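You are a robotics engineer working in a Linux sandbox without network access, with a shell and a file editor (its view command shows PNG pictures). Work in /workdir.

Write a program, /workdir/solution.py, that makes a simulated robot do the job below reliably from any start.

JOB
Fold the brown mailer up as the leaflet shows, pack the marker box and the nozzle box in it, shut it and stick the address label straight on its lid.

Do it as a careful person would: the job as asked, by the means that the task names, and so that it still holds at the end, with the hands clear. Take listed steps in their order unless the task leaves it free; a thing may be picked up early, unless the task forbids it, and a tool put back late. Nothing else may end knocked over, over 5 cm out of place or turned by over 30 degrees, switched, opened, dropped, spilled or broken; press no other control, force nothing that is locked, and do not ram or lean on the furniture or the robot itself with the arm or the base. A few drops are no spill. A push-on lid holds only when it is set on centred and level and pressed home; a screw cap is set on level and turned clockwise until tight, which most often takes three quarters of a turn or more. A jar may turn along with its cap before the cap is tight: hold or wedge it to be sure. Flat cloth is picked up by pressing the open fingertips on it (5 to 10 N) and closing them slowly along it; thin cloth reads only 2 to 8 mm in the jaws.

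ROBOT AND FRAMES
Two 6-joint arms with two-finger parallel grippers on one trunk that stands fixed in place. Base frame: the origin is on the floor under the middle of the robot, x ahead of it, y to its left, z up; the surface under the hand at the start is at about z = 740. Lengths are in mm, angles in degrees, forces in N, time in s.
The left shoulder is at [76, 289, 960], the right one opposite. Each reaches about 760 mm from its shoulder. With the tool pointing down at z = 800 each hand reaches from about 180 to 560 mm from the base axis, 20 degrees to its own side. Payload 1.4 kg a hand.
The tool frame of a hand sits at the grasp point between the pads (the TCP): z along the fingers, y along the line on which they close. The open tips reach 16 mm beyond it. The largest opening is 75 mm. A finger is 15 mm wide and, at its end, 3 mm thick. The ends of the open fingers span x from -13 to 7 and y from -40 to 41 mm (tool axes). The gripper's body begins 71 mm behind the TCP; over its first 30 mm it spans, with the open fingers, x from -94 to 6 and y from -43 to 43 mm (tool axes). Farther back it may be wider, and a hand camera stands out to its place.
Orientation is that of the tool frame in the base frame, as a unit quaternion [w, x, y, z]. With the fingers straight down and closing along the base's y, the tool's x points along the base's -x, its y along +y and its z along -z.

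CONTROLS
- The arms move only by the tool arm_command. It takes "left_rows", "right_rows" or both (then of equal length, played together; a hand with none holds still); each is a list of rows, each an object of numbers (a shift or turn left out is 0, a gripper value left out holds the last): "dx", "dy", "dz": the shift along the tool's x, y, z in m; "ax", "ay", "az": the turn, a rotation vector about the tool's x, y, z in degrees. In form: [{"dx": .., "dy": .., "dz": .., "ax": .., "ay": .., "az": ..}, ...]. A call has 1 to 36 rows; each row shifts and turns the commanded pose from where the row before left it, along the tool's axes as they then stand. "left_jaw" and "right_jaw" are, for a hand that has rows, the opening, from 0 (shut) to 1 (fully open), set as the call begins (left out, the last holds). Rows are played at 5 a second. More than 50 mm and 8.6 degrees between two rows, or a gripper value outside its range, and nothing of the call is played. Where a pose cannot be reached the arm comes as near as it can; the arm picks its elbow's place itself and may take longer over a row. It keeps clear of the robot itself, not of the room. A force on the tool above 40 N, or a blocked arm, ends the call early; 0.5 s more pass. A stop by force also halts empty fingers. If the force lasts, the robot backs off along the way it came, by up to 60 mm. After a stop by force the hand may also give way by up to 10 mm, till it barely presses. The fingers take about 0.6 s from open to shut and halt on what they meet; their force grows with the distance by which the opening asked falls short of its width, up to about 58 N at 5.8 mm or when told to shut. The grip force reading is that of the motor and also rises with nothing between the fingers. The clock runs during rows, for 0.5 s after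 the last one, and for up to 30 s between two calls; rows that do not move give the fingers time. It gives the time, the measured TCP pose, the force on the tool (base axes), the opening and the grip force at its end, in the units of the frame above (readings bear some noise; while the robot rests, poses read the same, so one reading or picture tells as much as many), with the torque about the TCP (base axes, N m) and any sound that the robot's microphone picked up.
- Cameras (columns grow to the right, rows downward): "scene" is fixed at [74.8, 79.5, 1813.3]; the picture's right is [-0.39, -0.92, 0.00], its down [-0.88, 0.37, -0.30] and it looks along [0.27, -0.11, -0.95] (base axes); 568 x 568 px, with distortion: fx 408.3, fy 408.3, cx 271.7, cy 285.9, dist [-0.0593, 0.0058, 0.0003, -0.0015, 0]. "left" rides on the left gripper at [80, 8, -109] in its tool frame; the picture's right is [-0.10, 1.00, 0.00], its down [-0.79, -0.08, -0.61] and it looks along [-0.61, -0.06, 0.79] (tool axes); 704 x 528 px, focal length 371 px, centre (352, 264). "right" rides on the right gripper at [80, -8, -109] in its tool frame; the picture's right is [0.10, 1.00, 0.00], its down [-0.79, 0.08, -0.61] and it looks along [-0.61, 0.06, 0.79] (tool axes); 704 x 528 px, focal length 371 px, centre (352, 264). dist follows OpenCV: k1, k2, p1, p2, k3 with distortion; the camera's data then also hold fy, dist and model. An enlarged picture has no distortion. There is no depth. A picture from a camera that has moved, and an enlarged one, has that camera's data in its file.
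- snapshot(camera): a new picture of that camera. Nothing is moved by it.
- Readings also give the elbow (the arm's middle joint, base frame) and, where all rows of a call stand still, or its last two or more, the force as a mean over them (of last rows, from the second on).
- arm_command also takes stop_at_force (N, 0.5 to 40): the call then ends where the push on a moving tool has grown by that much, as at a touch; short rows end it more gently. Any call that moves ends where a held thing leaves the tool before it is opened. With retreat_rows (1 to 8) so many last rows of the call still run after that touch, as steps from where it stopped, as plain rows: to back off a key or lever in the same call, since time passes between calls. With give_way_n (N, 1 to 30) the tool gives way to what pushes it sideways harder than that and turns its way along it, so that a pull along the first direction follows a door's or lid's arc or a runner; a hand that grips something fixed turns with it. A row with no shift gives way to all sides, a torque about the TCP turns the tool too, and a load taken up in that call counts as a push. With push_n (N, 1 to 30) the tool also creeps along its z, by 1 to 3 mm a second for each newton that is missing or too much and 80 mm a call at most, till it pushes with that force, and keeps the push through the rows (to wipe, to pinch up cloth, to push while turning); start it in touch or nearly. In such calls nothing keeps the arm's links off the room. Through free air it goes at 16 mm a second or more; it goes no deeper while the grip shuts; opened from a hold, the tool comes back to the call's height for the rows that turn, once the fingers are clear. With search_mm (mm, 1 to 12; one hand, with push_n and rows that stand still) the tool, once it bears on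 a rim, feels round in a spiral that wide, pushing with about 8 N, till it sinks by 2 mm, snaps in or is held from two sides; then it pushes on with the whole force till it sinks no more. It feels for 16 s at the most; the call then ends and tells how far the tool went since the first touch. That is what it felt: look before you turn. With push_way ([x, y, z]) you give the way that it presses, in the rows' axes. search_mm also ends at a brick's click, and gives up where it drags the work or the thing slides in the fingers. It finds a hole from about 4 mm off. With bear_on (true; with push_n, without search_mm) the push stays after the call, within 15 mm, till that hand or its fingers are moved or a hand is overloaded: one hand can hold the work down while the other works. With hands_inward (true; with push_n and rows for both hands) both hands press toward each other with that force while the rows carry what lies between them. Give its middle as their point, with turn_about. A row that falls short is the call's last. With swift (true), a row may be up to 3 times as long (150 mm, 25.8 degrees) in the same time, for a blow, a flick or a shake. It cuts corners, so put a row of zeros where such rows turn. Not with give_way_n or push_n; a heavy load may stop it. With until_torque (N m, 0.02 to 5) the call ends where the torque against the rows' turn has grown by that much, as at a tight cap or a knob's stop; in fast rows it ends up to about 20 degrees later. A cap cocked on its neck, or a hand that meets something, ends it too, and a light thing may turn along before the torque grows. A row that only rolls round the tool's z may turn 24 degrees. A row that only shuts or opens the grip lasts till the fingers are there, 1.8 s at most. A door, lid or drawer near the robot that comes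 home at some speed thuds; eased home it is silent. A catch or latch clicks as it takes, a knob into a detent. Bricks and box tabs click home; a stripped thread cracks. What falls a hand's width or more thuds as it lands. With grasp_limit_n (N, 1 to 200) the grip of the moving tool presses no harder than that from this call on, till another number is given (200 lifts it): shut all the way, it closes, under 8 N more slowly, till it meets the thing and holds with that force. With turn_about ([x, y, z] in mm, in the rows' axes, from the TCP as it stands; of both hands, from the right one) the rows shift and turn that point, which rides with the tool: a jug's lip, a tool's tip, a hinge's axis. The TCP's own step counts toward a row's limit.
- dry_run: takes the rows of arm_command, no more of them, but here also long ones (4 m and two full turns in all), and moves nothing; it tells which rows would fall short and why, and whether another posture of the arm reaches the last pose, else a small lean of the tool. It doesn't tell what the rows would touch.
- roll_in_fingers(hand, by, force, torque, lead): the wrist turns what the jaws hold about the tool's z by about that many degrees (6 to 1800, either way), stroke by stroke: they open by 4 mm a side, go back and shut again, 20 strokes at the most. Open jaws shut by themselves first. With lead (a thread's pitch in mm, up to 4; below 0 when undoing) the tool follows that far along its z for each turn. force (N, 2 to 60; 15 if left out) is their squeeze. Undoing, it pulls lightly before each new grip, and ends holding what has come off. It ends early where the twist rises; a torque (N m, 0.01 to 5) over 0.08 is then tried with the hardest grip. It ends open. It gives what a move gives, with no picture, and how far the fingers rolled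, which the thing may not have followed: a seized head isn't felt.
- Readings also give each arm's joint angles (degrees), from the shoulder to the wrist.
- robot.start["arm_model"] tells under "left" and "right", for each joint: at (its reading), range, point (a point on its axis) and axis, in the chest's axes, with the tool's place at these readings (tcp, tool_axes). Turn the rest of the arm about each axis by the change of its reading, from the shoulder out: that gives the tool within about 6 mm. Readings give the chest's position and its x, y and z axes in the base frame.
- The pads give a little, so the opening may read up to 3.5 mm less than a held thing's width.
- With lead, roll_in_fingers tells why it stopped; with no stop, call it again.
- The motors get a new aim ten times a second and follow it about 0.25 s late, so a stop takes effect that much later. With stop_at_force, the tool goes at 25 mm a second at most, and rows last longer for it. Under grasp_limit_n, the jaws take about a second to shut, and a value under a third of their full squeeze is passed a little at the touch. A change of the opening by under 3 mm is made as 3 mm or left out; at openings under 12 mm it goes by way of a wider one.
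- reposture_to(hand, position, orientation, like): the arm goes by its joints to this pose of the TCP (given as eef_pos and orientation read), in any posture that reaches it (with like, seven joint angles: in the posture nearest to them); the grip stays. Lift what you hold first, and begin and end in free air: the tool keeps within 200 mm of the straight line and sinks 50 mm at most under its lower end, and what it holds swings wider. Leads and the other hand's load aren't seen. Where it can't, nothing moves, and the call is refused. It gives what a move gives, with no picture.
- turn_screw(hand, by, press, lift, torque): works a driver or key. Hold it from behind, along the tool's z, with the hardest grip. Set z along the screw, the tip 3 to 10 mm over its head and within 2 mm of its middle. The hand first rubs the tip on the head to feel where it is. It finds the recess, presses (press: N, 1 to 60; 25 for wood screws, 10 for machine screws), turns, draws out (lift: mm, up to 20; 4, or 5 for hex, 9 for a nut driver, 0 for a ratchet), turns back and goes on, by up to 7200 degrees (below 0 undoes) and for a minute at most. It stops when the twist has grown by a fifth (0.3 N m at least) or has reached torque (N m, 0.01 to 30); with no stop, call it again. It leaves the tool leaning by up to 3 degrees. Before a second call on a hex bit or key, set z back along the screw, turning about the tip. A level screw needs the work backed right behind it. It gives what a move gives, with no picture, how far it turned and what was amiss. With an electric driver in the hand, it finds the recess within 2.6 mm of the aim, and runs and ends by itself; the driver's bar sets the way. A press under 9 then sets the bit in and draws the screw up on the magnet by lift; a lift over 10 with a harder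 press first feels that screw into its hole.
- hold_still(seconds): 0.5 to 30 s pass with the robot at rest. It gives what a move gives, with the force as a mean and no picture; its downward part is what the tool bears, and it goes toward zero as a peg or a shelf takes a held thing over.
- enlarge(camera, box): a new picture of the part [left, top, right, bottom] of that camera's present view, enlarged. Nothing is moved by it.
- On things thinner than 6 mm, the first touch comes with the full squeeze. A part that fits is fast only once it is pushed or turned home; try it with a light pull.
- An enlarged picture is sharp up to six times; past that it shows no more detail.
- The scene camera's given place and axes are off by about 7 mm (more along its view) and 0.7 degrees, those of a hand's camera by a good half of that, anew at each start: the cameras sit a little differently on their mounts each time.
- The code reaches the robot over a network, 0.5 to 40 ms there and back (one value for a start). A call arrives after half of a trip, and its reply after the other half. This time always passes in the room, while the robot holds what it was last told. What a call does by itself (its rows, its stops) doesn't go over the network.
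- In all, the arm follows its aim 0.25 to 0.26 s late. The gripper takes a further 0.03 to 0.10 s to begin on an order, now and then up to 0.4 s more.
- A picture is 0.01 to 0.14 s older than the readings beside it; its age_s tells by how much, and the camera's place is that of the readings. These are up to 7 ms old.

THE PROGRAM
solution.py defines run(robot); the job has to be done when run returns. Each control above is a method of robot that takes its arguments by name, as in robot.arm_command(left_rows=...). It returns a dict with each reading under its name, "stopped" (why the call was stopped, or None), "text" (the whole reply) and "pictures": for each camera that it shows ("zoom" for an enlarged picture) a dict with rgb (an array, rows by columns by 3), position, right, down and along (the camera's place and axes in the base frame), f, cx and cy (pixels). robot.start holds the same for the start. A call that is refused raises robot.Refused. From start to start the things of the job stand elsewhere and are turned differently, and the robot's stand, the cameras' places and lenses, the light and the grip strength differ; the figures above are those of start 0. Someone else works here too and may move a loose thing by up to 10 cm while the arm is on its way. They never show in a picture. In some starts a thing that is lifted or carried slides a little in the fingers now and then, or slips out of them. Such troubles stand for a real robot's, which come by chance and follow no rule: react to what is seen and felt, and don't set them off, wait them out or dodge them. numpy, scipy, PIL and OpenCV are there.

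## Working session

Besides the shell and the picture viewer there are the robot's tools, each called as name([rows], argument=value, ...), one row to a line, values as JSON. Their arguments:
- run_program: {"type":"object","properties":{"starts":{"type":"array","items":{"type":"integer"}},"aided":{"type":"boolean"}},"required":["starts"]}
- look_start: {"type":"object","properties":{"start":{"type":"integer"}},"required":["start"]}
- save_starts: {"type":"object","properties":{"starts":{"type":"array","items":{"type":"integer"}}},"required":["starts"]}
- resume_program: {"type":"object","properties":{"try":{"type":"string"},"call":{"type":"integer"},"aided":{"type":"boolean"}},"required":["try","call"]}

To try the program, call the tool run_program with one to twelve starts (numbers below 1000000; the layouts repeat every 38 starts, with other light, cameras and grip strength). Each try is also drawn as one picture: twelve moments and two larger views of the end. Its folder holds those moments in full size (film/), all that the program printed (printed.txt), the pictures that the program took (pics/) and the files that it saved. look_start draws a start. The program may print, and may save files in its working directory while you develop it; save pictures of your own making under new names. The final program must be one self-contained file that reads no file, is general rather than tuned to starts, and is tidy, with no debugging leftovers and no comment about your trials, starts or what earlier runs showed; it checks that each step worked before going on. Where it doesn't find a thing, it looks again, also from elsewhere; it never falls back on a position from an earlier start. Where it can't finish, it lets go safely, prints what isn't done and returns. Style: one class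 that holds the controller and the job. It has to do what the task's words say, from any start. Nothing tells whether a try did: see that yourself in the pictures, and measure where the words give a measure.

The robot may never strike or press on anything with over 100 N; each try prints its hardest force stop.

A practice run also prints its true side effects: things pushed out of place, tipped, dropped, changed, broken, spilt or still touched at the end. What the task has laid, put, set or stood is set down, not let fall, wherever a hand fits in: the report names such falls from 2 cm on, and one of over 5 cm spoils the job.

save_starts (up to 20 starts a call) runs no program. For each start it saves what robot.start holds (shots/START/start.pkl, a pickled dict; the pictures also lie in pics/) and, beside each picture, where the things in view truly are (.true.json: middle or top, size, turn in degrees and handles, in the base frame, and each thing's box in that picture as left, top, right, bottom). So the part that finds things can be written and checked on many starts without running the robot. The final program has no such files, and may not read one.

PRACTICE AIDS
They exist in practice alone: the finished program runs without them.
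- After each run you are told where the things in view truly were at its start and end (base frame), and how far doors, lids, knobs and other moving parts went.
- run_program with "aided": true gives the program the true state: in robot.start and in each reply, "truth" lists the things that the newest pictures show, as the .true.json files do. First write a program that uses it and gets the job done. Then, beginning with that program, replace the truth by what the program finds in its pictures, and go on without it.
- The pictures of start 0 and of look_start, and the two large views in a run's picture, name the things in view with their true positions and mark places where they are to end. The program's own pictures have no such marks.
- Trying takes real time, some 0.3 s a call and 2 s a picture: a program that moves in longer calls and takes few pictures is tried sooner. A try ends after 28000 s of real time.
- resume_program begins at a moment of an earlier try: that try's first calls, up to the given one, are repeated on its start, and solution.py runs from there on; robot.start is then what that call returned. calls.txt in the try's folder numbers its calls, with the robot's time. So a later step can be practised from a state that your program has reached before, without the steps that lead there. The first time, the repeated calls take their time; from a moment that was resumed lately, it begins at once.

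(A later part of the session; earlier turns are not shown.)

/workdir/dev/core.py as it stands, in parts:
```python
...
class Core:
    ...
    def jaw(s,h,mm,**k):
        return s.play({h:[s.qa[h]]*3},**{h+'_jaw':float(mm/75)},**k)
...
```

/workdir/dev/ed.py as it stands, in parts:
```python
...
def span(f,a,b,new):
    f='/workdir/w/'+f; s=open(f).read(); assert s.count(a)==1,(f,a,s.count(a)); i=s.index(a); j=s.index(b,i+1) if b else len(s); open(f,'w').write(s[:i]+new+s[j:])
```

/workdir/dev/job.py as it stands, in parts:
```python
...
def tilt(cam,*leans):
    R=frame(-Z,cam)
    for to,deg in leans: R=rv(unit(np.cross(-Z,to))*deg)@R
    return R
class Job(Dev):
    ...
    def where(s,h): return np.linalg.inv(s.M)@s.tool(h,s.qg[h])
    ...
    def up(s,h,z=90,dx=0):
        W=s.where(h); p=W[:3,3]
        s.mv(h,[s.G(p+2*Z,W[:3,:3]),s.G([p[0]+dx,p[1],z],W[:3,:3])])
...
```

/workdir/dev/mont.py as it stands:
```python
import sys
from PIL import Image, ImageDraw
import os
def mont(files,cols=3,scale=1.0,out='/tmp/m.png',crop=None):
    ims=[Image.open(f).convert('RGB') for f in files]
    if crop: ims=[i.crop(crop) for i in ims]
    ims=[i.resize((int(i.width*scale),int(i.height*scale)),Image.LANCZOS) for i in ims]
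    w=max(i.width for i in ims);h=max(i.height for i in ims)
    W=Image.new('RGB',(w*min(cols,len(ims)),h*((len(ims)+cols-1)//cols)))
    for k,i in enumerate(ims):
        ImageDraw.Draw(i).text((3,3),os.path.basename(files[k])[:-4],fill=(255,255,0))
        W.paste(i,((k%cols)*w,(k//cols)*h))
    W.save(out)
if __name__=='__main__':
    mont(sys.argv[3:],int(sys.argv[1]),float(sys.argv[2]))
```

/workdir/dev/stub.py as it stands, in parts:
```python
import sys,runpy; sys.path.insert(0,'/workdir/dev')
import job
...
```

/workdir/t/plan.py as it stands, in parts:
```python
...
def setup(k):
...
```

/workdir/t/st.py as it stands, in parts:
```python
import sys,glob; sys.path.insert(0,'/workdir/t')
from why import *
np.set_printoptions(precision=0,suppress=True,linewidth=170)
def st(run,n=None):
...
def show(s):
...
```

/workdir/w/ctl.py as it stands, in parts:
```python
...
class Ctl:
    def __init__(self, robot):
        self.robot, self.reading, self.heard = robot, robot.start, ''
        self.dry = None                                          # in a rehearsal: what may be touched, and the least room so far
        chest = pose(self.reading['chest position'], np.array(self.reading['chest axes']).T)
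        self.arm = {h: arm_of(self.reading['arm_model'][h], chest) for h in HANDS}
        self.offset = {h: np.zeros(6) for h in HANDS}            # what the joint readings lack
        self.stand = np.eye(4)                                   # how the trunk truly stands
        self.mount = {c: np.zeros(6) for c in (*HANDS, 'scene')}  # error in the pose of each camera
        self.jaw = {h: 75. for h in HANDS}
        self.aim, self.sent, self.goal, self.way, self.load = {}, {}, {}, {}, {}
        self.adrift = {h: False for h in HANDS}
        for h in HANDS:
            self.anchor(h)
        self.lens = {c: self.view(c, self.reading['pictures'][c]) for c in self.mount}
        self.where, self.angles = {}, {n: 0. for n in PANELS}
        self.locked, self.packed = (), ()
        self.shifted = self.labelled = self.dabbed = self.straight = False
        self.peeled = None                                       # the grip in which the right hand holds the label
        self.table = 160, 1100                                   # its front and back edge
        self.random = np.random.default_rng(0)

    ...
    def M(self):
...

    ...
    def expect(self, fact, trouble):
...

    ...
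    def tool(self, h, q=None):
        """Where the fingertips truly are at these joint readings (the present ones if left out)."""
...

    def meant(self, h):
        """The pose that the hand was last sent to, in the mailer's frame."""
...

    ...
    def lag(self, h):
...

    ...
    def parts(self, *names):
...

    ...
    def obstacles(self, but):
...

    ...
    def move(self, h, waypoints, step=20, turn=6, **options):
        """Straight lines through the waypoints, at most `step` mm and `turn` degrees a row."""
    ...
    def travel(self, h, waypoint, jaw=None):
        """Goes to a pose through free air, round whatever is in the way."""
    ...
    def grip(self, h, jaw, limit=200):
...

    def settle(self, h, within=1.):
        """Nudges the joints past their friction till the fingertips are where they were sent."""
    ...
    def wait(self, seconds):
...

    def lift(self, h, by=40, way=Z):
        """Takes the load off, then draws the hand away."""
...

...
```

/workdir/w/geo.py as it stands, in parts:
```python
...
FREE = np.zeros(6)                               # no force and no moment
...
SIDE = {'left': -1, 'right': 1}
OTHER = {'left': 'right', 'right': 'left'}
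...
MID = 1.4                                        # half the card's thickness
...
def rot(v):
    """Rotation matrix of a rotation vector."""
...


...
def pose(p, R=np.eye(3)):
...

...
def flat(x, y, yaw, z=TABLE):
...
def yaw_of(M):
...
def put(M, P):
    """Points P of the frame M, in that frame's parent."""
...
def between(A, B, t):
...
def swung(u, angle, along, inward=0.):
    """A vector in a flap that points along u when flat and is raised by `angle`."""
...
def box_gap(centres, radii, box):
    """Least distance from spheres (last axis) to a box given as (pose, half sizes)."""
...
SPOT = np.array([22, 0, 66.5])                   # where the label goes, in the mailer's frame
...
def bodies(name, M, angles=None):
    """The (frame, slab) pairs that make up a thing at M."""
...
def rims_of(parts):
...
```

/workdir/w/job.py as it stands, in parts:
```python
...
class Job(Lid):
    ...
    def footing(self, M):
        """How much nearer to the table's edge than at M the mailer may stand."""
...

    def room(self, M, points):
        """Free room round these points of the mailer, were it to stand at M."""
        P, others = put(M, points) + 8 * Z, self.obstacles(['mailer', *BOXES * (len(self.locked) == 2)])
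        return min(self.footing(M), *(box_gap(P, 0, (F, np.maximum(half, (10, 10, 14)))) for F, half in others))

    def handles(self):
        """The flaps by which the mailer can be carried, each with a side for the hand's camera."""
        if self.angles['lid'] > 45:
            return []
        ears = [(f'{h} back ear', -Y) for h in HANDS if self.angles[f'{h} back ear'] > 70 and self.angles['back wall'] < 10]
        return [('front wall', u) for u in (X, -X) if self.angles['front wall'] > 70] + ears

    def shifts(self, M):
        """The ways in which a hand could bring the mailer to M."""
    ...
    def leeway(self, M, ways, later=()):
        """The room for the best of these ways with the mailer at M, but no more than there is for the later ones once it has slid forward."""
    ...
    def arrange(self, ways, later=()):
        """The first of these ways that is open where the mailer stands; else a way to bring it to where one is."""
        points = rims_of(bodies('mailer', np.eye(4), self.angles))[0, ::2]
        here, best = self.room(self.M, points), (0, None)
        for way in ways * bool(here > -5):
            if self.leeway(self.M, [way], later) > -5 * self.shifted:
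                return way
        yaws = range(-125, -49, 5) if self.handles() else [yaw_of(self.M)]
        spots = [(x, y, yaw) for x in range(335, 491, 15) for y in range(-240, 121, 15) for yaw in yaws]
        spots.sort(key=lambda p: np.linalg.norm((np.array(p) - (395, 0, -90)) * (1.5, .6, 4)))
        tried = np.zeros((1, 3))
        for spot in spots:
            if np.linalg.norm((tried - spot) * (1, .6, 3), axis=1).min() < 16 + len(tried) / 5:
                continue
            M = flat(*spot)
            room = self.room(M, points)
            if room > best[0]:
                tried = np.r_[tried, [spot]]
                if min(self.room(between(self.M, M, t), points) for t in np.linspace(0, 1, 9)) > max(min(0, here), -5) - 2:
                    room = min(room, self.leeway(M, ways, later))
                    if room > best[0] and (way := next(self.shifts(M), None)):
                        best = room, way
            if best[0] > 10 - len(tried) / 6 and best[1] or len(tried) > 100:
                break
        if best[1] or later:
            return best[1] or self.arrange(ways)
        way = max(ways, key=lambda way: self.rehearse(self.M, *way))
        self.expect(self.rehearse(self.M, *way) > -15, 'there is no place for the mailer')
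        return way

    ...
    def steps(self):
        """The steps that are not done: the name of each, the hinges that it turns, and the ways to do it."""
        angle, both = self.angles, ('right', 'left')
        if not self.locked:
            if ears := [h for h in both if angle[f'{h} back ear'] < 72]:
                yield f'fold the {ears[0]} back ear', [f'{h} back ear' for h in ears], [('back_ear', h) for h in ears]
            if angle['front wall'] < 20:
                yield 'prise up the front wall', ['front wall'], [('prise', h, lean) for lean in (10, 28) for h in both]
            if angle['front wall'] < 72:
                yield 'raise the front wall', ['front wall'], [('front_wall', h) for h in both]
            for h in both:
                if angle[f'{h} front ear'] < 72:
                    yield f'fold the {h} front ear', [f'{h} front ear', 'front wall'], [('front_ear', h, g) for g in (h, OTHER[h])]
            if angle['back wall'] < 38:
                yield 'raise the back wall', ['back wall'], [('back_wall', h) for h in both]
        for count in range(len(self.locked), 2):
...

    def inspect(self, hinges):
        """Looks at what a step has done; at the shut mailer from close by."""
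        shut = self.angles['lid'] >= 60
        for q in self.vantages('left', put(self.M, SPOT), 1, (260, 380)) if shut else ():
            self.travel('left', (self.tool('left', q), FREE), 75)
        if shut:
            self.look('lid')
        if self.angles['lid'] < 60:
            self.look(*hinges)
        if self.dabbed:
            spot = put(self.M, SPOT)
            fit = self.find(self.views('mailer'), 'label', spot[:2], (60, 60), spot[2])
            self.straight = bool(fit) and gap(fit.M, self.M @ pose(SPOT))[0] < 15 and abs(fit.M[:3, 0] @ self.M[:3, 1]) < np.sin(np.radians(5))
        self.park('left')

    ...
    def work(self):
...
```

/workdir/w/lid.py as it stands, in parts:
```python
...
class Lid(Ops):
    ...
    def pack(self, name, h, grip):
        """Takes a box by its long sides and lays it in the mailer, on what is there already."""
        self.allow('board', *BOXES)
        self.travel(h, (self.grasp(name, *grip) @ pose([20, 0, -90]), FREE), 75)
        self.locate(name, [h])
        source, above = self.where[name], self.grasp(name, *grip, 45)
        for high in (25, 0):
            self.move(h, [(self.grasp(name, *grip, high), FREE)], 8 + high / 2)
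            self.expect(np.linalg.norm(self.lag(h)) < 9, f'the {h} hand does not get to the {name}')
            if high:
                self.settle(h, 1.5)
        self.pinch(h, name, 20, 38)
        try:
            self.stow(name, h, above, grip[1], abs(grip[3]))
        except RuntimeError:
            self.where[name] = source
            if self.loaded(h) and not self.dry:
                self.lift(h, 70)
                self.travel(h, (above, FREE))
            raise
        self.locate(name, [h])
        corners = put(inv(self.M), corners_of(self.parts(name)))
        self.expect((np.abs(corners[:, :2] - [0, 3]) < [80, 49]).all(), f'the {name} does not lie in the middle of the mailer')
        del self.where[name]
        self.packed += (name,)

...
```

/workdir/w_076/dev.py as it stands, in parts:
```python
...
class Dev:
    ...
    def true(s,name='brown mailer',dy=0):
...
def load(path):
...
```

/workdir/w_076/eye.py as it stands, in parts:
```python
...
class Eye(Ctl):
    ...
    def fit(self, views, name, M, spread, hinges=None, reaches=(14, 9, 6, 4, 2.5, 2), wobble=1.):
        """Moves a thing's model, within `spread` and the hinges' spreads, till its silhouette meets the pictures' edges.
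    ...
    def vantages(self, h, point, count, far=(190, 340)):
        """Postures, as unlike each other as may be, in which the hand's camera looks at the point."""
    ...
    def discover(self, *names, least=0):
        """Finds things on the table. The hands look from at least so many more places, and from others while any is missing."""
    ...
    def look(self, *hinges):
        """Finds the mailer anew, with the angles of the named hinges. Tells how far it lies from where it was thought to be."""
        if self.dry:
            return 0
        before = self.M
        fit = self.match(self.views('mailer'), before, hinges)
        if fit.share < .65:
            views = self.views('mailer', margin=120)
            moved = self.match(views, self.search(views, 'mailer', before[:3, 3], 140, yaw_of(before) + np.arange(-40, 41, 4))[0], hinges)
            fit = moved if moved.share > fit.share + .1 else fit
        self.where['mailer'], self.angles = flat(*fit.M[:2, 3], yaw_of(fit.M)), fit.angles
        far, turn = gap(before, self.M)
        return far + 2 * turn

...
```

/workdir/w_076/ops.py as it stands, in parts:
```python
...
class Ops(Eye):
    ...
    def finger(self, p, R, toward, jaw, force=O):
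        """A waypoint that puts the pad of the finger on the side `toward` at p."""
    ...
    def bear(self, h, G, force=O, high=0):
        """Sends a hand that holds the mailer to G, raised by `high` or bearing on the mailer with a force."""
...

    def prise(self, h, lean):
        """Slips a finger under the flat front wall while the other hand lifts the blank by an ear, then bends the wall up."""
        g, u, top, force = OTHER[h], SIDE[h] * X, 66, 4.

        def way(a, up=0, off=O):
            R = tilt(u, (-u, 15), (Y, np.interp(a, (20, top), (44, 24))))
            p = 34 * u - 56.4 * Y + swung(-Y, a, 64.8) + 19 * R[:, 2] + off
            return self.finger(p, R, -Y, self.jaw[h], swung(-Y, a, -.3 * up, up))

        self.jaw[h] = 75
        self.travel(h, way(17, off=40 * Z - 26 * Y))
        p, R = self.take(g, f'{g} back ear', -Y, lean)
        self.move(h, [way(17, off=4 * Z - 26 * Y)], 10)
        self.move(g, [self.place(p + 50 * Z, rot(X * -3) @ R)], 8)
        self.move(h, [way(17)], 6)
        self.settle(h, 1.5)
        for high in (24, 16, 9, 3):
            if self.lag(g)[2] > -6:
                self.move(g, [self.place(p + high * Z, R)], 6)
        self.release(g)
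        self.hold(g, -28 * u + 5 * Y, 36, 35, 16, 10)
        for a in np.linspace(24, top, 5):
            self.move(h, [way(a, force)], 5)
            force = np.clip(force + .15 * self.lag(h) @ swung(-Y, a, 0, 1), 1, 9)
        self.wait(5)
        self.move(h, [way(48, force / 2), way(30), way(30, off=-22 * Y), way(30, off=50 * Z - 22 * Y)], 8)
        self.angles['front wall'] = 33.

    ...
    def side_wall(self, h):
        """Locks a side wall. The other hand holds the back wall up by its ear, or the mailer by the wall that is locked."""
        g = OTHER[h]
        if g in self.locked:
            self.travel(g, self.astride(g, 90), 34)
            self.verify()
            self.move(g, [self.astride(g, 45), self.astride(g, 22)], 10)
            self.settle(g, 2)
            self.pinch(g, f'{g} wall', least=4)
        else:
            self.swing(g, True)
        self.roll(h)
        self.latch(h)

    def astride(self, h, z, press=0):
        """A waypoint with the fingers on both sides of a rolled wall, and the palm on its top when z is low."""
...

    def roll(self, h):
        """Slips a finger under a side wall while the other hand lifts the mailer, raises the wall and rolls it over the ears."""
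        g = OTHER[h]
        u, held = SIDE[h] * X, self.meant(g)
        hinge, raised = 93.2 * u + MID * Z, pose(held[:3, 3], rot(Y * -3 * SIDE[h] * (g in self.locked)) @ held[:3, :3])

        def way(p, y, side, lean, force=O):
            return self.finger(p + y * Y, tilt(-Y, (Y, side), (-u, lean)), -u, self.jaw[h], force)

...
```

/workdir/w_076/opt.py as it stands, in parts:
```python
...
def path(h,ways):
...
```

```bash
cd /workdir; grep -hE "pack 1[68]|stow 52" runs/076_start*/log.txt | awk '{print $2,$3}' FS='lag|  +[0-9]+ ' | sed 's/ at.*\]  *\[/ [/' | cut -c1-60 | sort | awk '{printf "%s; ", $0} END{print ""}' | cut -c1-3000; grep -E "way pack" runs/076_start*/log.txt | cut -d: -f2- | sort | uniq -c
```

```text
pack 16 l [ 0.  -0.   0.4] w 74.9 lead 0.8 ; pack 16 l [ 0.7 -0.   0.6] w 75.0 lead 0.6 ; pack 16 l [-0.   1.1  1.7] w 75.0 lead 0.6 ; pack 16 l [-0.1  0.5  0.1] w 74.9 lead 0.8 ; pack 16 l [-0.1  5.3  3.1] w 75.0 lead 7.7 ; pack 16 l [-0.1 -0.8  1.8] w 74.9 lead 0.8 ; pack 16 l [-0.3  0.2  0. ] w 74.9 lead 0.7 ; pack 16 l [-0.3  0.9  0.1] w 75.0 lead 1.0 ; pack 16 l [-0.5  0.   1.1] w 75.0 lead 0.5 ; pack 16 l [-0.7  4.2  1.9] w 74.8 lead 1.8 ; pack 16 l [-0.7 -0.7  0.7] w 74.6 lead 0.7 ; pack 16 l [-0.8  4.8  2.4] w 74.7 lead 0.6 ; pack 16 l [-3.  -8.6 -8.8] w 74.8 lead 1.7 ; pack 16 l [0.3 1.2 1.3] w 74.8 lead 0.8 ; pack 16 l [0.4 0.7 1.8] w 75.1 lead 0.6 ; pack 16 l [0.6 0.3 0.1] w 75.1 lead 0.8 ; pack 16 l [0.9 0.4 0.9] w 74.8 lead 0.5 ; pack 16 l [1.1 0.7 0.7] w 74.5 lead 0.7 ; pack 18 l [  0.3 -10.4 -16.9] w 74.8 lead 1.8 ; pack 18 l [ 0.1  0.7 -0.1] w 75.1 lead 0.9 ; pack 18 l [-0.   1.8  1.1] w 74.9 lead 0.8 ; pack 18 l [-0.1  1.3  1. ] w 74.8 lead 0.6 ; pack 18 l [-0.3  1.6  2.5] w 74.9 lead 0.5 ; pack 18 l [-0.3  2.   1.6] w 74.9 lead 0.6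 ; pack 18 l [-0.5  1.9  1.9] w 75.1 lead 0.7 ; pack 18 l [-0.7  2.2  2. ] w 74.9 lead 0.5 ; pack 18 l [-1.   1.2  0.3] w 74.5 lead 0.7 ; pack 18 l [-1.2 -0.3  1.4] w 74.6 lead 0.8 ; pack 18 l [-13.  -34.5 -24.9] w 74.8 lead 3.4 ; pack 18 l [0.2 2.2 0.6] w 75.0 lead 0.7 ; pack 18 l [0.3 7.  4.8] w 75.0 lead 2.1 ; pack 18 l [0.5 1.5 0.8] w 75.0 lead 0.6 ; pack 18 l [0.7 1.7 0.5] w 75.0 lead 0.7 ; pack 18 l [0.8 2.3 0.5] w 74.7 lead 0.8 ; pack 18 l [1.  2.1 0.9] w 75.0 lead 0.7 ; pack 18 l [1.1 1.4 1.3] w 74.8 lead 0.6 ; stow 52 l [ -6.5 -12.5 -17.6] w 48.6 lead 2.9 ; stow 52 l [ 1.5 -0.1  0.7] w 47.2 lead 1.4 ; stow 52 l [ 2.2  2.6 -0.2] w 44.8 lead 1.4 ; stow 52 l [ 2.3  3.  -1.1] w 47.0 lead 1.7 ; stow 52 l [ 3.   4.2 -0.8] w 47.1 lead 1.7 ; stow 52 l [ 3.1  4.6 -0.9] w 47.0 lead 1.8 ; stow 52 l [ 3.4  4.3 -1. ] w 44.9 lead 1.7 ; stow 52 l [ 3.5  5.3 -0.3] w 47.1 lead 1.8 ; stow 52 l [ 3.6  4.5 -0.5] w 47.0 lead 1.7 ; stow 52 l [ 3.7  2.8 -4.4] w 47.0 lead 2.1 ; stow 52 l [ 3.8  3.5 -0. ] w 45.0 lead 1.6 ; stow 52 l [ 3.8  4.1 -0.8] w 44.9 lead 1.8 ; stow 52 l [1.5 1.  1.1] w 47.2 lead 1.4 ; stow 52 l [3.3 3.9 0.3] w 44.9 lead 1.5 ; stow 52 l [3.8 4.1 1.2] w 46.9 lead 1.5 ; 
      5   way pack marker box left (-1, 10, 0, 0) 0s
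      1   way pack marker box left (-1, 30, 14, -12) 0s
      1   way pack marker box left (-1, 40, 14, 0) 0s
      5   way pack marker box left (1, 10, 0, 0) 0s
      1   way pack nozzle box left (-1, 10, 0, -12) 0s
      3   way pack nozzle box left (-1, 10, 0, 0) 0s
      4   way pack nozzle box left (1, 10, 0, 0) 0s
```

```bash
cd /workdir; cat > /tmp/e.py <<'EOF'
import sys; sys.path.insert(0,'/workdir/dev'); from ed import *
sub('lid.py',"np.linalg.norm(self.lag(h)) < 9","np.linalg.norm(self.lag(h)) < 11")
span('ops.py',"    def roll(self, h):",None,'''    def wall_finger(self, h, p, y, side, lean, force=O):
        """A waypoint for the inner finger of the hand that rolls a side wall."""
        u = SIDE[h] * X
        return self.finger(p + y * Y, tilt(-Y, (Y, side), (-u, lean)), -u, self.jaw[h], force)

    def heave(self, h):
        """Slips a finger under a side wall while the other hand lifts the mailer, raises the wall and bends it over the ears."""
        g = OTHER[h]
        u, held = SIDE[h] * X, self.meant(g)
        hinge, raised = 93.2 * u + MID * Z, pose(held[:3, 3], rot(Y * -3 * SIDE[h] * (g in self.locked)) @ held[:3, :3])

        def rising(a, force=1.5, off=O):
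            lean = np.interp(a, (10, 60), (32, 20))
            p = hinge + swung(u, a, 135) + swung(u, max(a, 85 - lean), -np.interp(a, (20, 90), (21, 28)), -4)
            return self.wall_finger(h, p + off, np.interp(a, (15, 60), (24, 6)), np.interp(a, (10, 70), (8, 38)), lean, swung(u, a, 0, force))

        self.jaw[h] = 0
        self.travel(h, rising(10, 0, 24 * u + 35 * Z))
        self.bear(g, raised, high=38)
        self.move(h, [rising(10, 0, 18 * u)], 8)
        self.settle(h, 1.5)
        self.move(h, [rising(10, 0), rising(18, .5)], 6)
        self.bear(g, held)
        self.bear(g, held, -8 * Z)
        self.move(h, [rising(a) for a in np.linspace(24, 60, 6)], 8)
        for self.jaw[h] in (14, 32, 50):
            self.move(h, [rising(60)] * 2, 8)
        self.move(h, [rising(a) for a in (70, 80, 90)] +
                  [self.wall_finger(h, hinge + 65 * Z - 3 * u + swung(u, a, 42, -4), 6, 38, 20, swung(u, a, 0, 3)) for a in (105, 130, 155)], 8)

    def gather(self, h):
        """Takes a side wall that has sprung back between the open fingers and brings it over the ears again."""
        g, u = OTHER[h], SIDE[h] * X
        self.bear(g, self.meant(g), -8 * Z)
        self.jaw[h] = 75
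        self.travel(h, self.wall_finger(h, 112 * u + 135 * Z, 6, 38, 35))
        self.move(h, [self.wall_finger(h, 96 * u + 90 * Z, 6, 38, 35), self.wall_finger(h, 66 * u + 82 * Z, 6, 38, 30)], 8)
        self.jaw[h] = 50

    def roll(self, h):
        """Tucks a side wall in behind the ears."""
        u = SIDE[h] * X
        self.move(h, [self.wall_finger(h, 48 * u + 70 * Z, 6, 38, 20, -3 * Z), self.wall_finger(h, 48 * u + 54 * Z, 10, 40, 10, -3 * Z)], 8)
        self.jaw[h] = 25
        self.move(h, [self.wall_finger(h, 72 * u + 50 * Z, 12, 42, 0, -2 * Z)], 4, grasp_limit_n=200)
        self.wait(3)
        self.move(h, [self.wall_finger(h, 74 * u + 26 * Z, 26, 46, 0, -Z)], 6)

    def latch(self, h):
        """Holds the tabs of a rolled wall over their slots, between fingers that hardly squeeze, and presses them home with the palm."""
        self.heard, press = '', 21
        for width in (10.3, 9.8, 10.7, 10, 9.4, 10.4, 11.1, 9.9, 10.6, 9.2) * 2:
            try:
                self.jaw[h] = 15
                self.move(h, [self.astride(h, 19)] * 2, 12)
                self.grip(h, width)
                self.move(h, [self.astride(h, 15, 3)] + [self.astride(h, 14, press)] * 4, 12)
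            except RuntimeError:
                press -= 2
                if self.dry or press < 15:
                    raise
            if 'click' in self.heard or self.dry:
                return

    def lock(self, h):
        """Rolls a raised side wall in and latches it. If that fails, the hand opens wide, so as not to take the mailer along."""
        self.angles.update({f'{h} outer wall': 51., f'{h} wall top': 40., f'{h} inner wall': 63.})
        try:
            self.roll(h)
            self.latch(h)
            self.grip(h, 16)
            self.wait(3)
            self.expect('click' in self.heard, f'the {h} wall did not click home')
        except RuntimeError:
            if not self.dry:
                self.grip(h, 70)
                self.lift(h, 90)
            raise
        self.move(h, [self.astride(h, 22)], 12)
        self.locked += (h,)
        self.angles.update({f'{h} {name}': 90. for name in ('outer wall', 'wall top', 'inner wall', 'front ear', 'back ear')})
        self.angles.update({'front wall': 90., 'back wall': 90.})
''')
sub('ops.py',"""        self.roll(h)
        self.latch(h)

    def astride""","""        (self.gather if self.angles[f'{h} inner wall'] > 30 else self.heave)(h)
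        self.lock(h)

    def astride""")
# looking again
sub('eye.py',"""        self.where['mailer'], self.angles = flat(*fit.M[:2, 3], yaw_of(fit.M)), fit.angles
""","""        self.where['mailer'], self.angles, self.share = flat(*fit.M[:2, 3], yaw_of(fit.M)), fit.angles, fit.share
""")
sub('ctl.py',"        self.locked, self.packed = (), ()\n","        self.share = 0.                                          # how much of the mailer's outline the last look has found\n        self.locked, self.packed = (), ()\n")
span('job.py',"    def inspect(self, hinges):","        if self.dabbed:",'''    def overlook(self, point):
        """Brings the left hand's camera over a point of the mailer."""
        for q in self.vantages('left', put(self.M, point), 1, (260, 380)):
            self.travel('left', (self.tool('left', q), FREE), 75)

    def inspect(self, hinges):
        """Looks at what a step has done: from close by if the mailer is shut or hard to make out, and all over the table if it has gone."""
        if self.angles['lid'] >= 60:
            self.overlook(SPOT)
            self.look('lid')
        angles = self.angles
        if angles['lid'] < 60:
            self.look(*hinges)
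        for search in (lambda: self.overlook(60 * Z), lambda: self.discover('mailer', least=1)):
            if self.share < .55:
                self.angles = angles
                search()
                self.look(*hinges)
''')
EOF
python /tmp/e.py; sed -n '/def inspect/,/def attempt/p' w/job.py; (OPENBLAS_NUM_THREADS=1 timeout 500 python t/plan.py 25 21 31 10 > /tmp/p1.txt 2>&1 &) ; OPENBLAS_NUM_THREADS=1 timeout 500 python t/plan.py 32 1 2 24; cat /tmp/p1.txt
```

```text
    def inspect(self, hinges):
        """Looks at what a step has done: from close by if the mailer is shut or hard to make out, and all over the table if it has gone."""
        if self.angles['lid'] >= 60:
            self.overlook(SPOT)
            self.look('lid')
        angles = self.angles
        if angles['lid'] < 60:
            self.look(*hinges)
        for search in (lambda: self.overlook(60 * Z), lambda: self.discover('mailer', least=1)):
            if self.share < .55:
                self.angles = angles
                search()
                self.look(*hinges)
        if self.dabbed:
            spot = put(self.M, SPOT)
            fit = self.find(self.views('mailer'), 'label', spot[:2], (60, 60), spot[2])
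            self.straight = bool(fit) and gap(fit.M, self.M @ pose(SPOT))[0] < 15 and abs(fit.M[:3, 0] @ self.M[:3, 1]) < np.sin(np.radians(5))
        self.park('left')

    def attempt(self, name, action, *arguments):
32 (284,-226,-83) be1 [cr lbe10 335,-120,-115] be FAIL there is no place for the mailer 11s
1 (477,57,-64) be1 [cl lbe10 410,-15,-90] be [cl lbe10 425,120,-90] p fw fe fe bw1 sw1 sw p p(10,0,-14) w [cl fw10 410,-15,-90] w c [cl fw10 425,75,-85] s1 l d 117s
2 (400,-154,-84) [dr -50 380,-165,-84] be1 [cr lbe10 335,-120,-90] be [cr lbe10 410,-210,-105] p1 fw1 fe [cr fw10 410,-165,-95] fe bw sw [cr fw10 380,-30,-80] sw p p [cr fw10 395,-30,-95] w [cr fw10 395,-30,-85] w c s l d 24s
24 (447,-25,-54) be1 [cl lbe10 395,0,-90] be [cr rbe10 425,-75,-80] p fw fe [cr fw10 395,0,-90] fe bw sw sw p p w w c s l d 27s
25 (470,5,-96) be be p1 fw fe fe [cr fw10 425,-15,-90] bw sw sw p(30,14,-14) p1 [cr fw10 410,0,-90] w w c [cl fw10 440,75,-80] s1 l d 84s
21 (368,-92,-80) be1 be FAIL there is no place for the mailer 5s
31 (325,-120,-73) be be FAIL there is no place for the mailer 6s
10 (368,-25,-88) be be [cr rbe10 425,-105,-90] p1 fw fe fe bw sw [cr fw10 395,30,-90] sw p p w w c [cl fw10 395,30,-75] s l5 d 80s
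```

```bash
cd /workdir; cat > /tmp/c.py <<'EOF'
import sys; sys.path.insert(0,'/workdir/t')
from st import *
for k in (21,31,32):
    s=setup(k)
    try: s.work()
    except RuntimeError as e: print(k,s.log,e)
    show(s); print('  footing',s.footing(s.M), s.handles())
    pts=rims_of(bodies('mailer',np.eye(4),s.angles))[0,::2]
    ways=next(s.steps())[2]; n=0
    R=[]
    for x in range(335,491,15):
      for y in range(-240,121,15):
        for yaw in range(-125,-49,5):
            M=flat(x,y,yaw); r=s.room(M,pts)
            if r>0: R.append((x,y,yaw,round(r)))
    print('  free spots',len(R),np.min(R,0),np.max(R,0))
    for x,y,yaw,r in R[::max(1,len(R)//12)]:
        M=flat(x,y,yaw); print('   ',x,y,yaw,r,'path',round(min(s.room(between(s.M,M,t),pts) for t in np.linspace(0,1,9))),'leeway',round(s.leeway(M,ways)),'shift',bool(next(s.shifts(M),None)))
EOF
OPENBLAS_NUM_THREADS=1 timeout 500 python /tmp/c.py
```

```text
21 ['be1', 'be'] there is no place for the mailer
[ 264. 1100.] {'mailer': (368, -92, -80), 'leaflet': (636, 204, -90), 'marker box': (506, 294, -33), 'nozzle box': (460, 223, -33), 'board': (483, 258, -33), 'label': (481, -483, -56), 'feeder': (481, -483, -56)}
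 here -11
  ('prise', 'right', 10) (-99, ['-99 the right hand cannot reach [ 270. -139.  812.] 115'])
  ('prise', 'left', 10) (-36, ['-36.0 cmd platform prise:119 l', '-34.0 cmd platform prise:117 l', '-30.0 goal platform prise:119 l'])
  ('prise', 'right', 28) (-99, ['-99 the right hand cannot reach [ 270. -139.  812.] 115'])
  ('prise', 'left', 28) (-36, ['-36.0 cmd platform prise:119 l', '-34.0 cmd platform prise:117 l', '-30.0 goal platform prise:119 l'])
  footing 49.50644079251367 [('left back ear', array([-0., -1., -0.])), ('right back ear', array([-0., -1., -0.]))]
  free spots 840 [ 335 -240 -125    0] [485 -30 -50  56]
    335 -240 -90 1 path -11 leeway -64 shift True
    335 -120 -75 9 path -11 leeway -60 shift True
    350 -195 -65 9 path -11 leeway -99 shift True
    350 -105 -105 24 path -11 leeway -44 shift True
    365 -165 -125 4 path -11 leeway -7 shift True
    365 -75 -115 24 path -11 leeway -25 shift True
    380 -150 -110 30 path -11 leeway -21 shift True
    395 -180 -80 12 path -11 leeway -32 shift True
    410 -195 -100 23 path -11 leeway -6 shift True
    425 -180 -110 14 path -11 leeway 0 shift True
    440 -150 -100 39 path -11 leeway 0 shift True
    455 -75 -125 1 path -11 leeway 0 shift True
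31 ['be', 'be'] there is no place for the mailer
[ 221. 1100.] {'mailer': (325, -120, -73), 'leaflet': (496, 257, -95), 'marker box': (348, 263, -94), 'nozzle box': (264, 269, -94), 'board': (306, 266, -94), 'label': (338, -429, -103), 'feeder': (338, -429, -103)}
 here -11
  ('prise', 'right', 10) (-99, ['-99 the right hand cannot reach [ 233. -178.  812.] 115'])
  ('prise', 'left', 10) (-70, ['-70.0 cmd platform prise:117 l', '-64.0 cmd platform prise:115 l', '-64.0 goal platform prise:117 l'])
  ('prise', 'right', 28) (-99, ['-99 the right hand cannot reach [ 233. -178.  812.] 115'])
  ('prise', 'left', 28) (-70, ['-70.0 cmd platform prise:117 l', '-64.0 cmd platform prise:115 l', '-64.0 goal platform prise:117 l'])
  footing 38.204772580946155 [('left back ear', array([-0., -1., -0.])), ('right back ear', array([-0., -1., -0.]))]
  free spots 223 [ 335 -240 -125    0] [485 -90 -50  27]
    335 -195 -110 5 path -11 leeway -58 shift True
    335 -135 -80 2 path -11 leeway -60 shift True
    350 -180 -115 11 path -11 leeway -38 shift True
    350 -120 -85 9 path -11 leeway -47 shift True
    365 -120 -100 17 path -11 leeway -32 shift True
    380 -120 -100 2 path -11 leeway -30 shift True
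    395 -120 -95 4 path -11 leeway -26 shift True
    410 -105 -90 1 path -11 leeway -14 shift True
    440 -210 -55 5 path -11 leeway -99 shift True
    455 -210 -60 6 path -11 leeway -99 shift True
    470 -210 -80 0 path -11 leeway -99 shift True
    485 -240 -55 3 path -11 leeway -99 shift True
    485 -195 -70 22 path -11 leeway -99 shift True
32 ['be1', '[cr lbe10 335,-120,-115]', 'be'] there is no place for the mailer
[ 180. 1100.] {'mailer': (335, -120, -115), 'leaflet': (492, 146, -88), 'marker box': (314, 192, 179), 'nozzle box': (316, 276, 179), 'board': (315, 234, 179), 'label': (384, -447, -108), 'feeder': (384, -447, -108)}
 here 6
  ('prise', 'right', 10) (-99, ['-99 the left hand cannot reach [452. -72. 817.] 118', '-66.0 cmd platform prise:117 r', '-64.0 goal platform prise:117 r'])
  ('prise', 'left', 10) (-52, ['-52.0 cmd platform prise:115 l', '-52.0 cmd platform prise:117 l', '-50.0 goal platform prise:115 l'])
  ('prise', 'right', 28) (-66, ['-66.0 cmd platform prise:117 r', '-65.0 cmd platform prise:119 r', '-64.0 goal platform prise:117 r'])
  ('prise', 'left', 28) (-52, ['-52.0 cmd platform prise:115 l', '-52.0 cmd platform prise:117 l', '-50.0 goal platform prise:115 l'])
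  footing 77.83001685372062 [('left back ear', array([-0., -1., -0.])), ('right back ear', array([-0., -1., -0.]))]
  free spots 46 [ 335 -240 -115    0] [ 365 -120  -95   36]
    335 -240 -100 9 path 6 leeway -64 shift True
    335 -210 -110 5 path 5 leeway -58 shift True
    335 -210 -95 2 path 2 leeway -65 shift True
    335 -195 -105 36 path 6 leeway -62 shift True
    335 -180 -115 11 path 6 leeway -52 shift True
    335 -180 -100 12 path 6 leeway -64 shift True
    335 -165 -105 14 path 6 leeway -59 shift True
    335 -135 -115 10 path 6 leeway -52 shift True
    350 -225 -105 12 path 6 leeway -47 shift True
    350 -210 -105 22 path 6 leeway -47 shift True
    350 -195 -105 29 path 6 leeway -47 shift True
    350 -180 -105 29 path 6 leeway -44 shift True
    350 -165 -105 15 path 6 leeway -44 shift True
    365 -225 -105 3 path 3 leeway -34 shift True
    365 -180 -105 14 path 6 leeway -32 shift True
    365 -150 -105 0 path 0 leeway -33 shift True
```

```bash
cd /workdir; python dev/mont.py 3 0.9 shots/21/pics/000_scene.png shots/31/pics/000_scene.png shots/32/pics/000_scene.png
```

```text
(no output)
```

View /tmp/m.png

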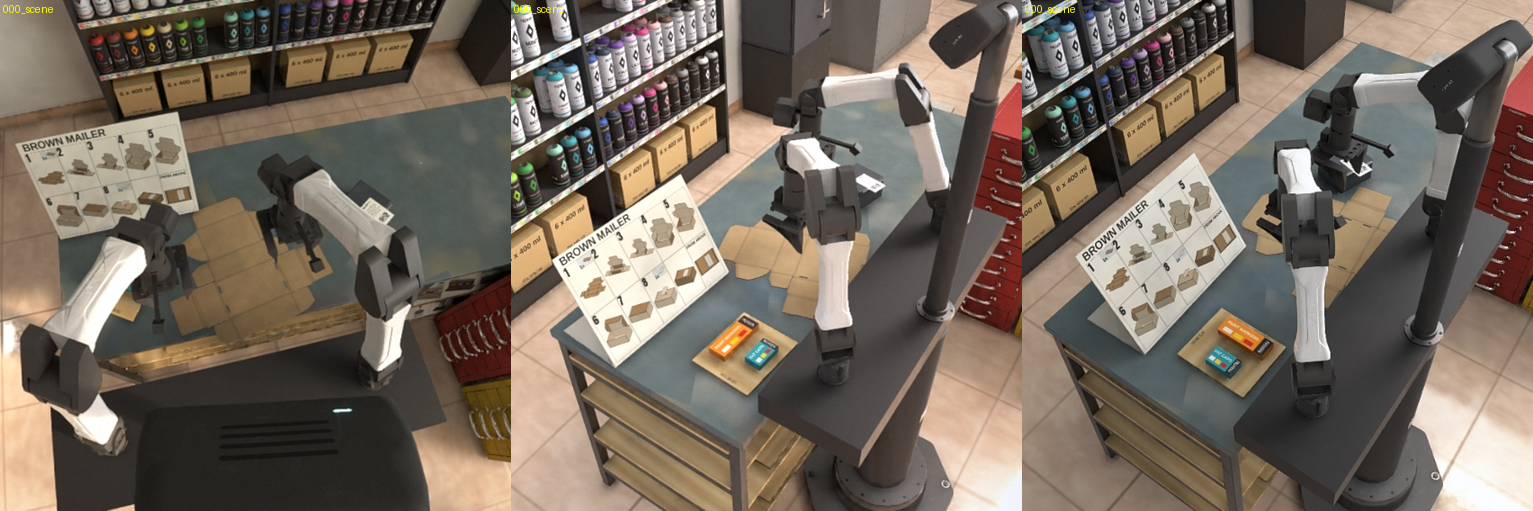

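```bash
cd /workdir; cat > /tmp/e.py <<'EOF'
import sys; sys.path.insert(0,'/workdir/dev'); from ed import *
span('job.py',"    def room(self, M, points):","    def handles(self):",'''    def room(self, M, points):
        """Free room round these points of the mailer, were it to stand at M; what is lacking adds up."""
        P, others = put(M, points)[:, None] + 8 * Z, self.obstacles(['mailer', *BOXES * (len(self.locked) == 2)])
        gaps = np.r_[self.footing(M), np.min([box_gap(P, 0, (F, np.maximum(half, (10, 10, 14)))) for F, half in others], 0)]
        return gaps[gaps < 0].sum() or gaps.min()

''')
sub('job.py',"> max(min(0, here), -5) - 2:","> min(0, here) - 3:")
EOF
python /tmp/e.py; cat > /tmp/c.py <<'EOF'
import sys; sys.path.insert(0,'/workdir/t')
from st import *
for k in (32,):
    s=setup(k)
    try: s.work()
    except RuntimeError as e: print(k,s.log,e)
    pts=rims_of(bodies('mailer',np.eye(4),s.angles))[0,::2]
    ways=next(s.steps())[2]; n=0
    def gaps(M):
        P=put(M,pts)+8*Z
        return {n:round(min(box_gap(P,0,(F@b.centre,np.maximum(b.half,(10,10,14)))) for F,b in s.parts(n))) for n in ('leaflet','feeder','board')}
    R=[]
    for x in range(350,471,10):
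      for y in range(-290,-60,10):
        for yaw in range(-160,-49,5):
            M=flat(x,y,yaw); g=gaps(M)
            if min(g.values())>-10: R.append((x,y,yaw,g))
    print(len(R))
    for x,y,yaw,g in R:
        if x>=380: print(x,y,yaw,g,round(s.leeway(flat(x,y,yaw),ways)))
EOF
OPENBLAS_NUM_THREADS=1 timeout 500 python /tmp/c.py | tail -50; python - <<'EOF'
import json
for c in ('scene',):
    for t in json.load(open(f'/workdir/shots/32/pics/000_{c}.true.json'))['things']:
        if 'mailer ' not in t['name']: print({k:v for k,v in t.items() if k in('name','centre','top','size','yaw')})
EOF
```

```text
470 -210 -140 {'leaflet': -9, 'feeder': -8, 'board': 202} 0
470 -210 -135 {'leaflet': -9, 'feeder': -1, 'board': 197} 0
470 -210 -130 {'leaflet': -9, 'feeder': -3, 'board': 192} -1
470 -210 -125 {'leaflet': -9, 'feeder': -8, 'board': 187} -1
470 -210 -80 {'leaflet': -8, 'feeder': -8, 'board': 130} -99
470 -210 -75 {'leaflet': -8, 'feeder': -8, 'board': 128} -99
470 -210 -70 {'leaflet': -8, 'feeder': -3, 'board': 128} -99
470 -210 -65 {'leaflet': -8, 'feeder': 12, 'board': 131} -99
470 -210 -60 {'leaflet': -8, 'feeder': 21, 'board': 137} -99
470 -210 -55 {'leaflet': -8, 'feeder': 25, 'board': 144} -99
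470 -200 -160 {'leaflet': -8, 'feeder': -8, 'board': 221} -99
470 -200 -145 {'leaflet': -8, 'feeder': -8, 'board': 199} 0
470 -200 -140 {'leaflet': -9, 'feeder': -8, 'board': 192} 0
470 -200 -135 {'leaflet': -9, 'feeder': 0, 'board': 187} 0
470 -200 -125 {'leaflet': -9, 'feeder': -8, 'board': 178} 0
470 -200 -80 {'leaflet': -8, 'feeder': -8, 'board': 120} -99
470 -200 -75 {'leaflet': -8, 'feeder': -8, 'board': 118} -99
470 -200 -70 {'leaflet': -8, 'feeder': 1, 'board': 118} -99
470 -200 -65 {'leaflet': -8, 'feeder': 17, 'board': 121} -99
470 -200 -60 {'leaflet': -8, 'feeder': 31, 'board': 127} -99
470 -200 -55 {'leaflet': -8, 'feeder': 34, 'board': 134} -99
470 -190 -160 {'leaflet': -8, 'feeder': -8, 'board': 212} -99
470 -190 -145 {'leaflet': -8, 'feeder': -8, 'board': 190} 0
470 -190 -140 {'leaflet': -8, 'feeder': -4, 'board': 183} 0
470 -190 -135 {'leaflet': -9, 'feeder': 6, 'board': 177} 0
470 -190 -125 {'leaflet': -9, 'feeder': -5, 'board': 168} 0
470 -190 -80 {'leaflet': -9, 'feeder': -8, 'board': 111} -20
470 -190 -75 {'leaflet': -8, 'feeder': -6, 'board': 108} -99
470 -190 -70 {'leaflet': -8, 'feeder': 6, 'board': 108} -2
470 -190 -65 {'leaflet': -8, 'feeder': 21, 'board': 111} -99
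470 -180 -160 {'leaflet': -8, 'feeder': -8, 'board': 202} -99
470 -180 -145 {'leaflet': -8, 'feeder': -8, 'board': 181} 0
470 -180 -140 {'leaflet': -8, 'feeder': -1, 'board': 173} 0
470 -180 -135 {'leaflet': -9, 'feeder': 14, 'board': 168} 0
470 -180 -125 {'leaflet': -9, 'feeder': -2, 'board': 158} 0
470 -180 -80 {'leaflet': -9, 'feeder': -3, 'board': 101} -16
470 -180 -75 {'leaflet': -8, 'feeder': 4, 'board': 98} -7
470 -170 -160 {'leaflet': -8, 'feeder': -8, 'board': 193} -99
470 -170 -145 {'leaflet': -8, 'feeder': -2, 'board': 172} 0
470 -170 -140 {'leaflet': -8, 'feeder': 6, 'board': 164} 0
470 -170 -125 {'leaflet': -9, 'feeder': 5, 'board': 149} 0
470 -160 -160 {'leaflet': -8, 'feeder': -8, 'board': 183} -99
470 -160 -145 {'leaflet': -9, 'feeder': 7, 'board': 163} 0
470 -150 -160 {'leaflet': -8, 'feeder': -7, 'board': 174} -99
470 -140 -160 {'leaflet': -8, 'feeder': -3, 'board': 164} -99
470 -130 -160 {'leaflet': -8, 'feeder': 3, 'board': 155} -99
470 -100 -160 {'leaflet': -9, 'feeder': 28, 'board': 127} -99
470 -90 -160 {'leaflet': -9, 'feeder': 37, 'board': 118} -99
470 -80 -160 {'leaflet': -9, 'feeder': 47, 'board': 108} -99
470 -70 -160 {'leaflet': -9, 'feeder': 56, 'board': 99} -99
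{'name': 'brown mailer', 'centre': [284.0, -226.0, 741.0], 'size': [186.0, 113.0, 3.0], 'yaw': -83.0}
{'name': 'marker box', 'centre': [314.0, 192.0, 758.0], 'size': [48.0, 135.0, 20.0], 'yaw': 89.0}
{'name': 'nozzle box', 'centre': [316.0, 276.0, 758.0], 'size': [46.0, 75.0, 20.0], 'yaw': 89.0}
{'name': 'address label', 'centre': [384.0, -447.0, 815.0], 'size': [50.0, 85.0, 0.0], 'yaw': -108.0}
```

```bash
cd /workdir; sed -i 's/>-10: R.append/>-7: R.append/; s/if x>=380: print(x,y,yaw,g,round(s.leeway(flat(x,y,yaw),ways)))/if x>=360: print(x,y,yaw,*g.values(),round(s.leeway(flat(x,y,yaw),ways)),end=" | ")/' /tmp/c.py; cat >> /tmp/c.py <<'EOF'
    print()
    for sp in ((425,0,-90),(440,-150,-100),(380,-180,-110),(380,-200,-140)):
        for w in ways: print(sp,w,why(s,flat(*sp),*w))
EOF
OPENBLAS_NUM_THREADS=1 timeout 500 python /tmp/c.py | tail -50 | cut -c1-2500
```

```text
32 ['be1', '[cr lbe10 335,-120,-115]', 'be'] there is no place for the mailer
101
360 -250 -105 21 -5 166 -37 | 360 -240 -105 21 1 156 -37 | 360 -230 -110 4 -5 147 -34 | 360 -230 -105 20 7 146 -37 | 360 -220 -110 3 4 137 -34 | 360 -220 -105 20 10 136 -37 | 360 -210 -110 3 13 127 -34 | 360 -210 -105 20 14 126 -37 | 360 -210 -100 37 -3 126 -39 | 360 -200 -110 3 23 117 -34 | 360 -200 -105 19 18 116 -37 | 360 -200 -100 32 0 116 -39 | 360 -190 -110 2 32 107 -33 | 360 -190 -105 19 21 106 -37 | 360 -190 -100 22 3 106 -39 | 360 -180 -110 2 41 97 -33 | 360 -180 -105 19 25 96 -35 | 360 -180 -100 12 6 96 -39 | 360 -170 -110 2 45 87 -33 | 360 -170 -105 18 28 86 -35 | 360 -170 -100 2 9 86 -39 | 360 -160 -110 1 48 77 -33 | 360 -160 -105 10 31 76 -35 | 360 -150 -110 1 52 67 -33 | 360 -150 -105 0 34 66 -35 | 360 -140 -110 1 56 57 -33 | 360 -130 -110 -2 60 47 -33 | 370 -240 -105 11 -6 155 -35 | 370 -230 -110 -4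 -2 147 -31 | 370 -230 -105 10 -3 145 -34 | 370 -220 -110 -4 7 137 -31 | 370 -220 -105 10 0 135 -34 | 370 -210 -110 -4 17 127 -31 | 370 -210 -105 10 6 125 -34 | 370 -200 -110 -4 24 117 -31 | 370 -200 -105 9 9 115 -34 | 370 -190 -110 -5 28 107 -30 | 370 -190 -105 9 12 105 -34 | 370 -180 -110 -5 32 97 -30 | 370 -180 -105 9 15 96 -32 | 370 -180 -100 13 -4 96 -34 | 370 -170 -110 -5 36 87 -30 | 370 -170 -105 8 18 86 -32 | 370 -170 -100 3 -1 86 -34 | 370 -160 -110 -5 40 77 -30 | 370 -160 -105 8 21 76 -32 | 370 -150 -110 -5 43 67 -30 | 370 -150 -105 0 24 66 -32 | 370 -140 -110 -5 47 57 -30 | 370 -130 -110 -6 52 47 -30 | 380 -210 -105 0 -4 125 -29 | 380 -200 -105 0 -1 115 -29 | 380 -190 -105 -1 2 105 -29 | 380 -180 -105 -1 6 95 -29 | 380 -170 -105 -1 9 85 -29 | 380 -160 -105 -1 12 75 -29 | 380 -150 -105 -2 15 65 -29 | 390 -180 -105 -6 -4 95 -19 | 400 -160 -100 -6 -6 75 -16 | 
(425, 0, -90) ('prise', 'right', 10) (-18, ['-18.0 leaflet prise:123 l', '-17.0 leaflet take:47 l', '-17.0 leaflet prise:118 l'])
(425, 0, -90) ('prise', 'left', 10) (-3, ['-3.0 leaflet take:47 r', '-2.0 leaflet prise:123 r', '-1.0 leaflet prise:118 r'])
(425, 0, -90) ('prise', 'right', 28) (-4, ['-4.0 leaflet take:47 l', '-1.0 leaflet prise:123 l', '-1.0 leaflet lift:281 l'])
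(425, 0, -90) ('prise', 'left', 28) (0, ['0.0 cmd platform prise:117 l', '0.0 goal arm prise:130 l 27 2', '1.0 goal arm prise:127 l 27 2'])
(440, -150, -100) ('prise', 'right', 10) (-99, ['-99 the left hand cannot reach [533. -65. 821.] 45'])
(440, -150, -100) ('prise', 'left', 10) (0, ['0.0 goal arm prise:130 l 27 2', '1.0 goal arm prise:127 l 27 2', '2.0 goal arm prise:127 l 27 2'])
(440, -150, -100) ('prise', 'right', 28) (-99, ['-99 the left hand cannot reach [541. -73. 817.] 118', '-12.0 leaflet take:47 l'])
(440, -150, -100) ('prise', 'left', 28) (0, ['0.0 goal arm prise:130 l 27 2', '1.0 goal arm prise:127 l 27 2', '2.0 goal arm prise:127 l 27 2'])
(380, -180, -110) ('prise', 'right', 10) (-99, ['-99 the left hand cannot reach [ 486. -112.  821.] 45', '-21.0 cmd platform prise:115 r', '-20.0 goal platform prise:115 r'])
(380, -180, -110) ('prise', 'left', 10) (-21, ['-21.0 cmd platform prise:117 l', '-16.0 goal platform prise:117 l', '-13.0 cmd platform prise:115 l'])
(380, -180, -110) ('prise', 'right', 28) (-99, ['-99 the left hand cannot reach [ 493. -122.  791.] 123', '-31.0 cmd platform prise:119 r', '-30.0 cmd platform prise:117 r'])
(380, -180, -110) ('prise', 'left', 28) (-21, ['-21.0 cmd platform prise:117 l', '-16.0 goal platform prise:117 l', '-13.0 cmd platform prise:115 l'])
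(380, -200, -140) ('prise', 'right', 10) (-99, ['-99 the left hand cannot reach [ 505. -194.  821.] 45', '-31.0 cmd platform prise:115 r', '-28.0 goal platform prise:115 r'])
(380, -200, -140) ('prise', 'left', 10) (0, ['0.0 goal arm prise:127 l 27 2', '0.0 goal arm prise:130 l 27 2', '2.0 goal arm prise:127 l 27 2'])
(380, -200, -140) ('prise', 'right', 28) (-99, ['-99 the left hand cannot reach [ 494. -182.  815.] 45', '-31.0 cmd platform prise:115 r', '-28.0 goal platform prise:115 r'])
(380, -200, -140) ('prise', 'left', 28) (0, ['0.0 goal arm prise:127 l 27 2', '0.0 goal arm prise:130 l 27 2', '2.0 goal arm prise:127 l 27 2'])
```

```bash
cd /workdir; cat > /tmp/e.py <<'EOF'
import sys; sys.path.insert(0,'/workdir/dev'); from ed import *
sub('ops.py',"def prise(self, h, lean):","def prise(self, h, lean, slope):")
sub('ops.py',"np.interp(a, (20, top), (44, 24))","np.interp(a, (20, top), (slope, 24))")
sub('job.py',"[('prise', h, lean) for lean in (10, 28) for h in both]","[('prise', h, lean, slope) for slope in (44, 35) for lean in (10, 28) for h in both]")
EOF
python /tmp/e.py;  (OPENBLAS_NUM_THREADS=1 timeout 500 python t/plan.py 21 31 > /tmp/p1.txt 2>&1 &) ; OPENBLAS_NUM_THREADS=1 timeout 500 python t/plan.py 32; sleep 30; cat /tmp/p1.txt
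```

```text
32 (284,-226,-83) be1 [cr lbe10 335,-120,-115] be FAIL there is no place for the mailer 22s
```

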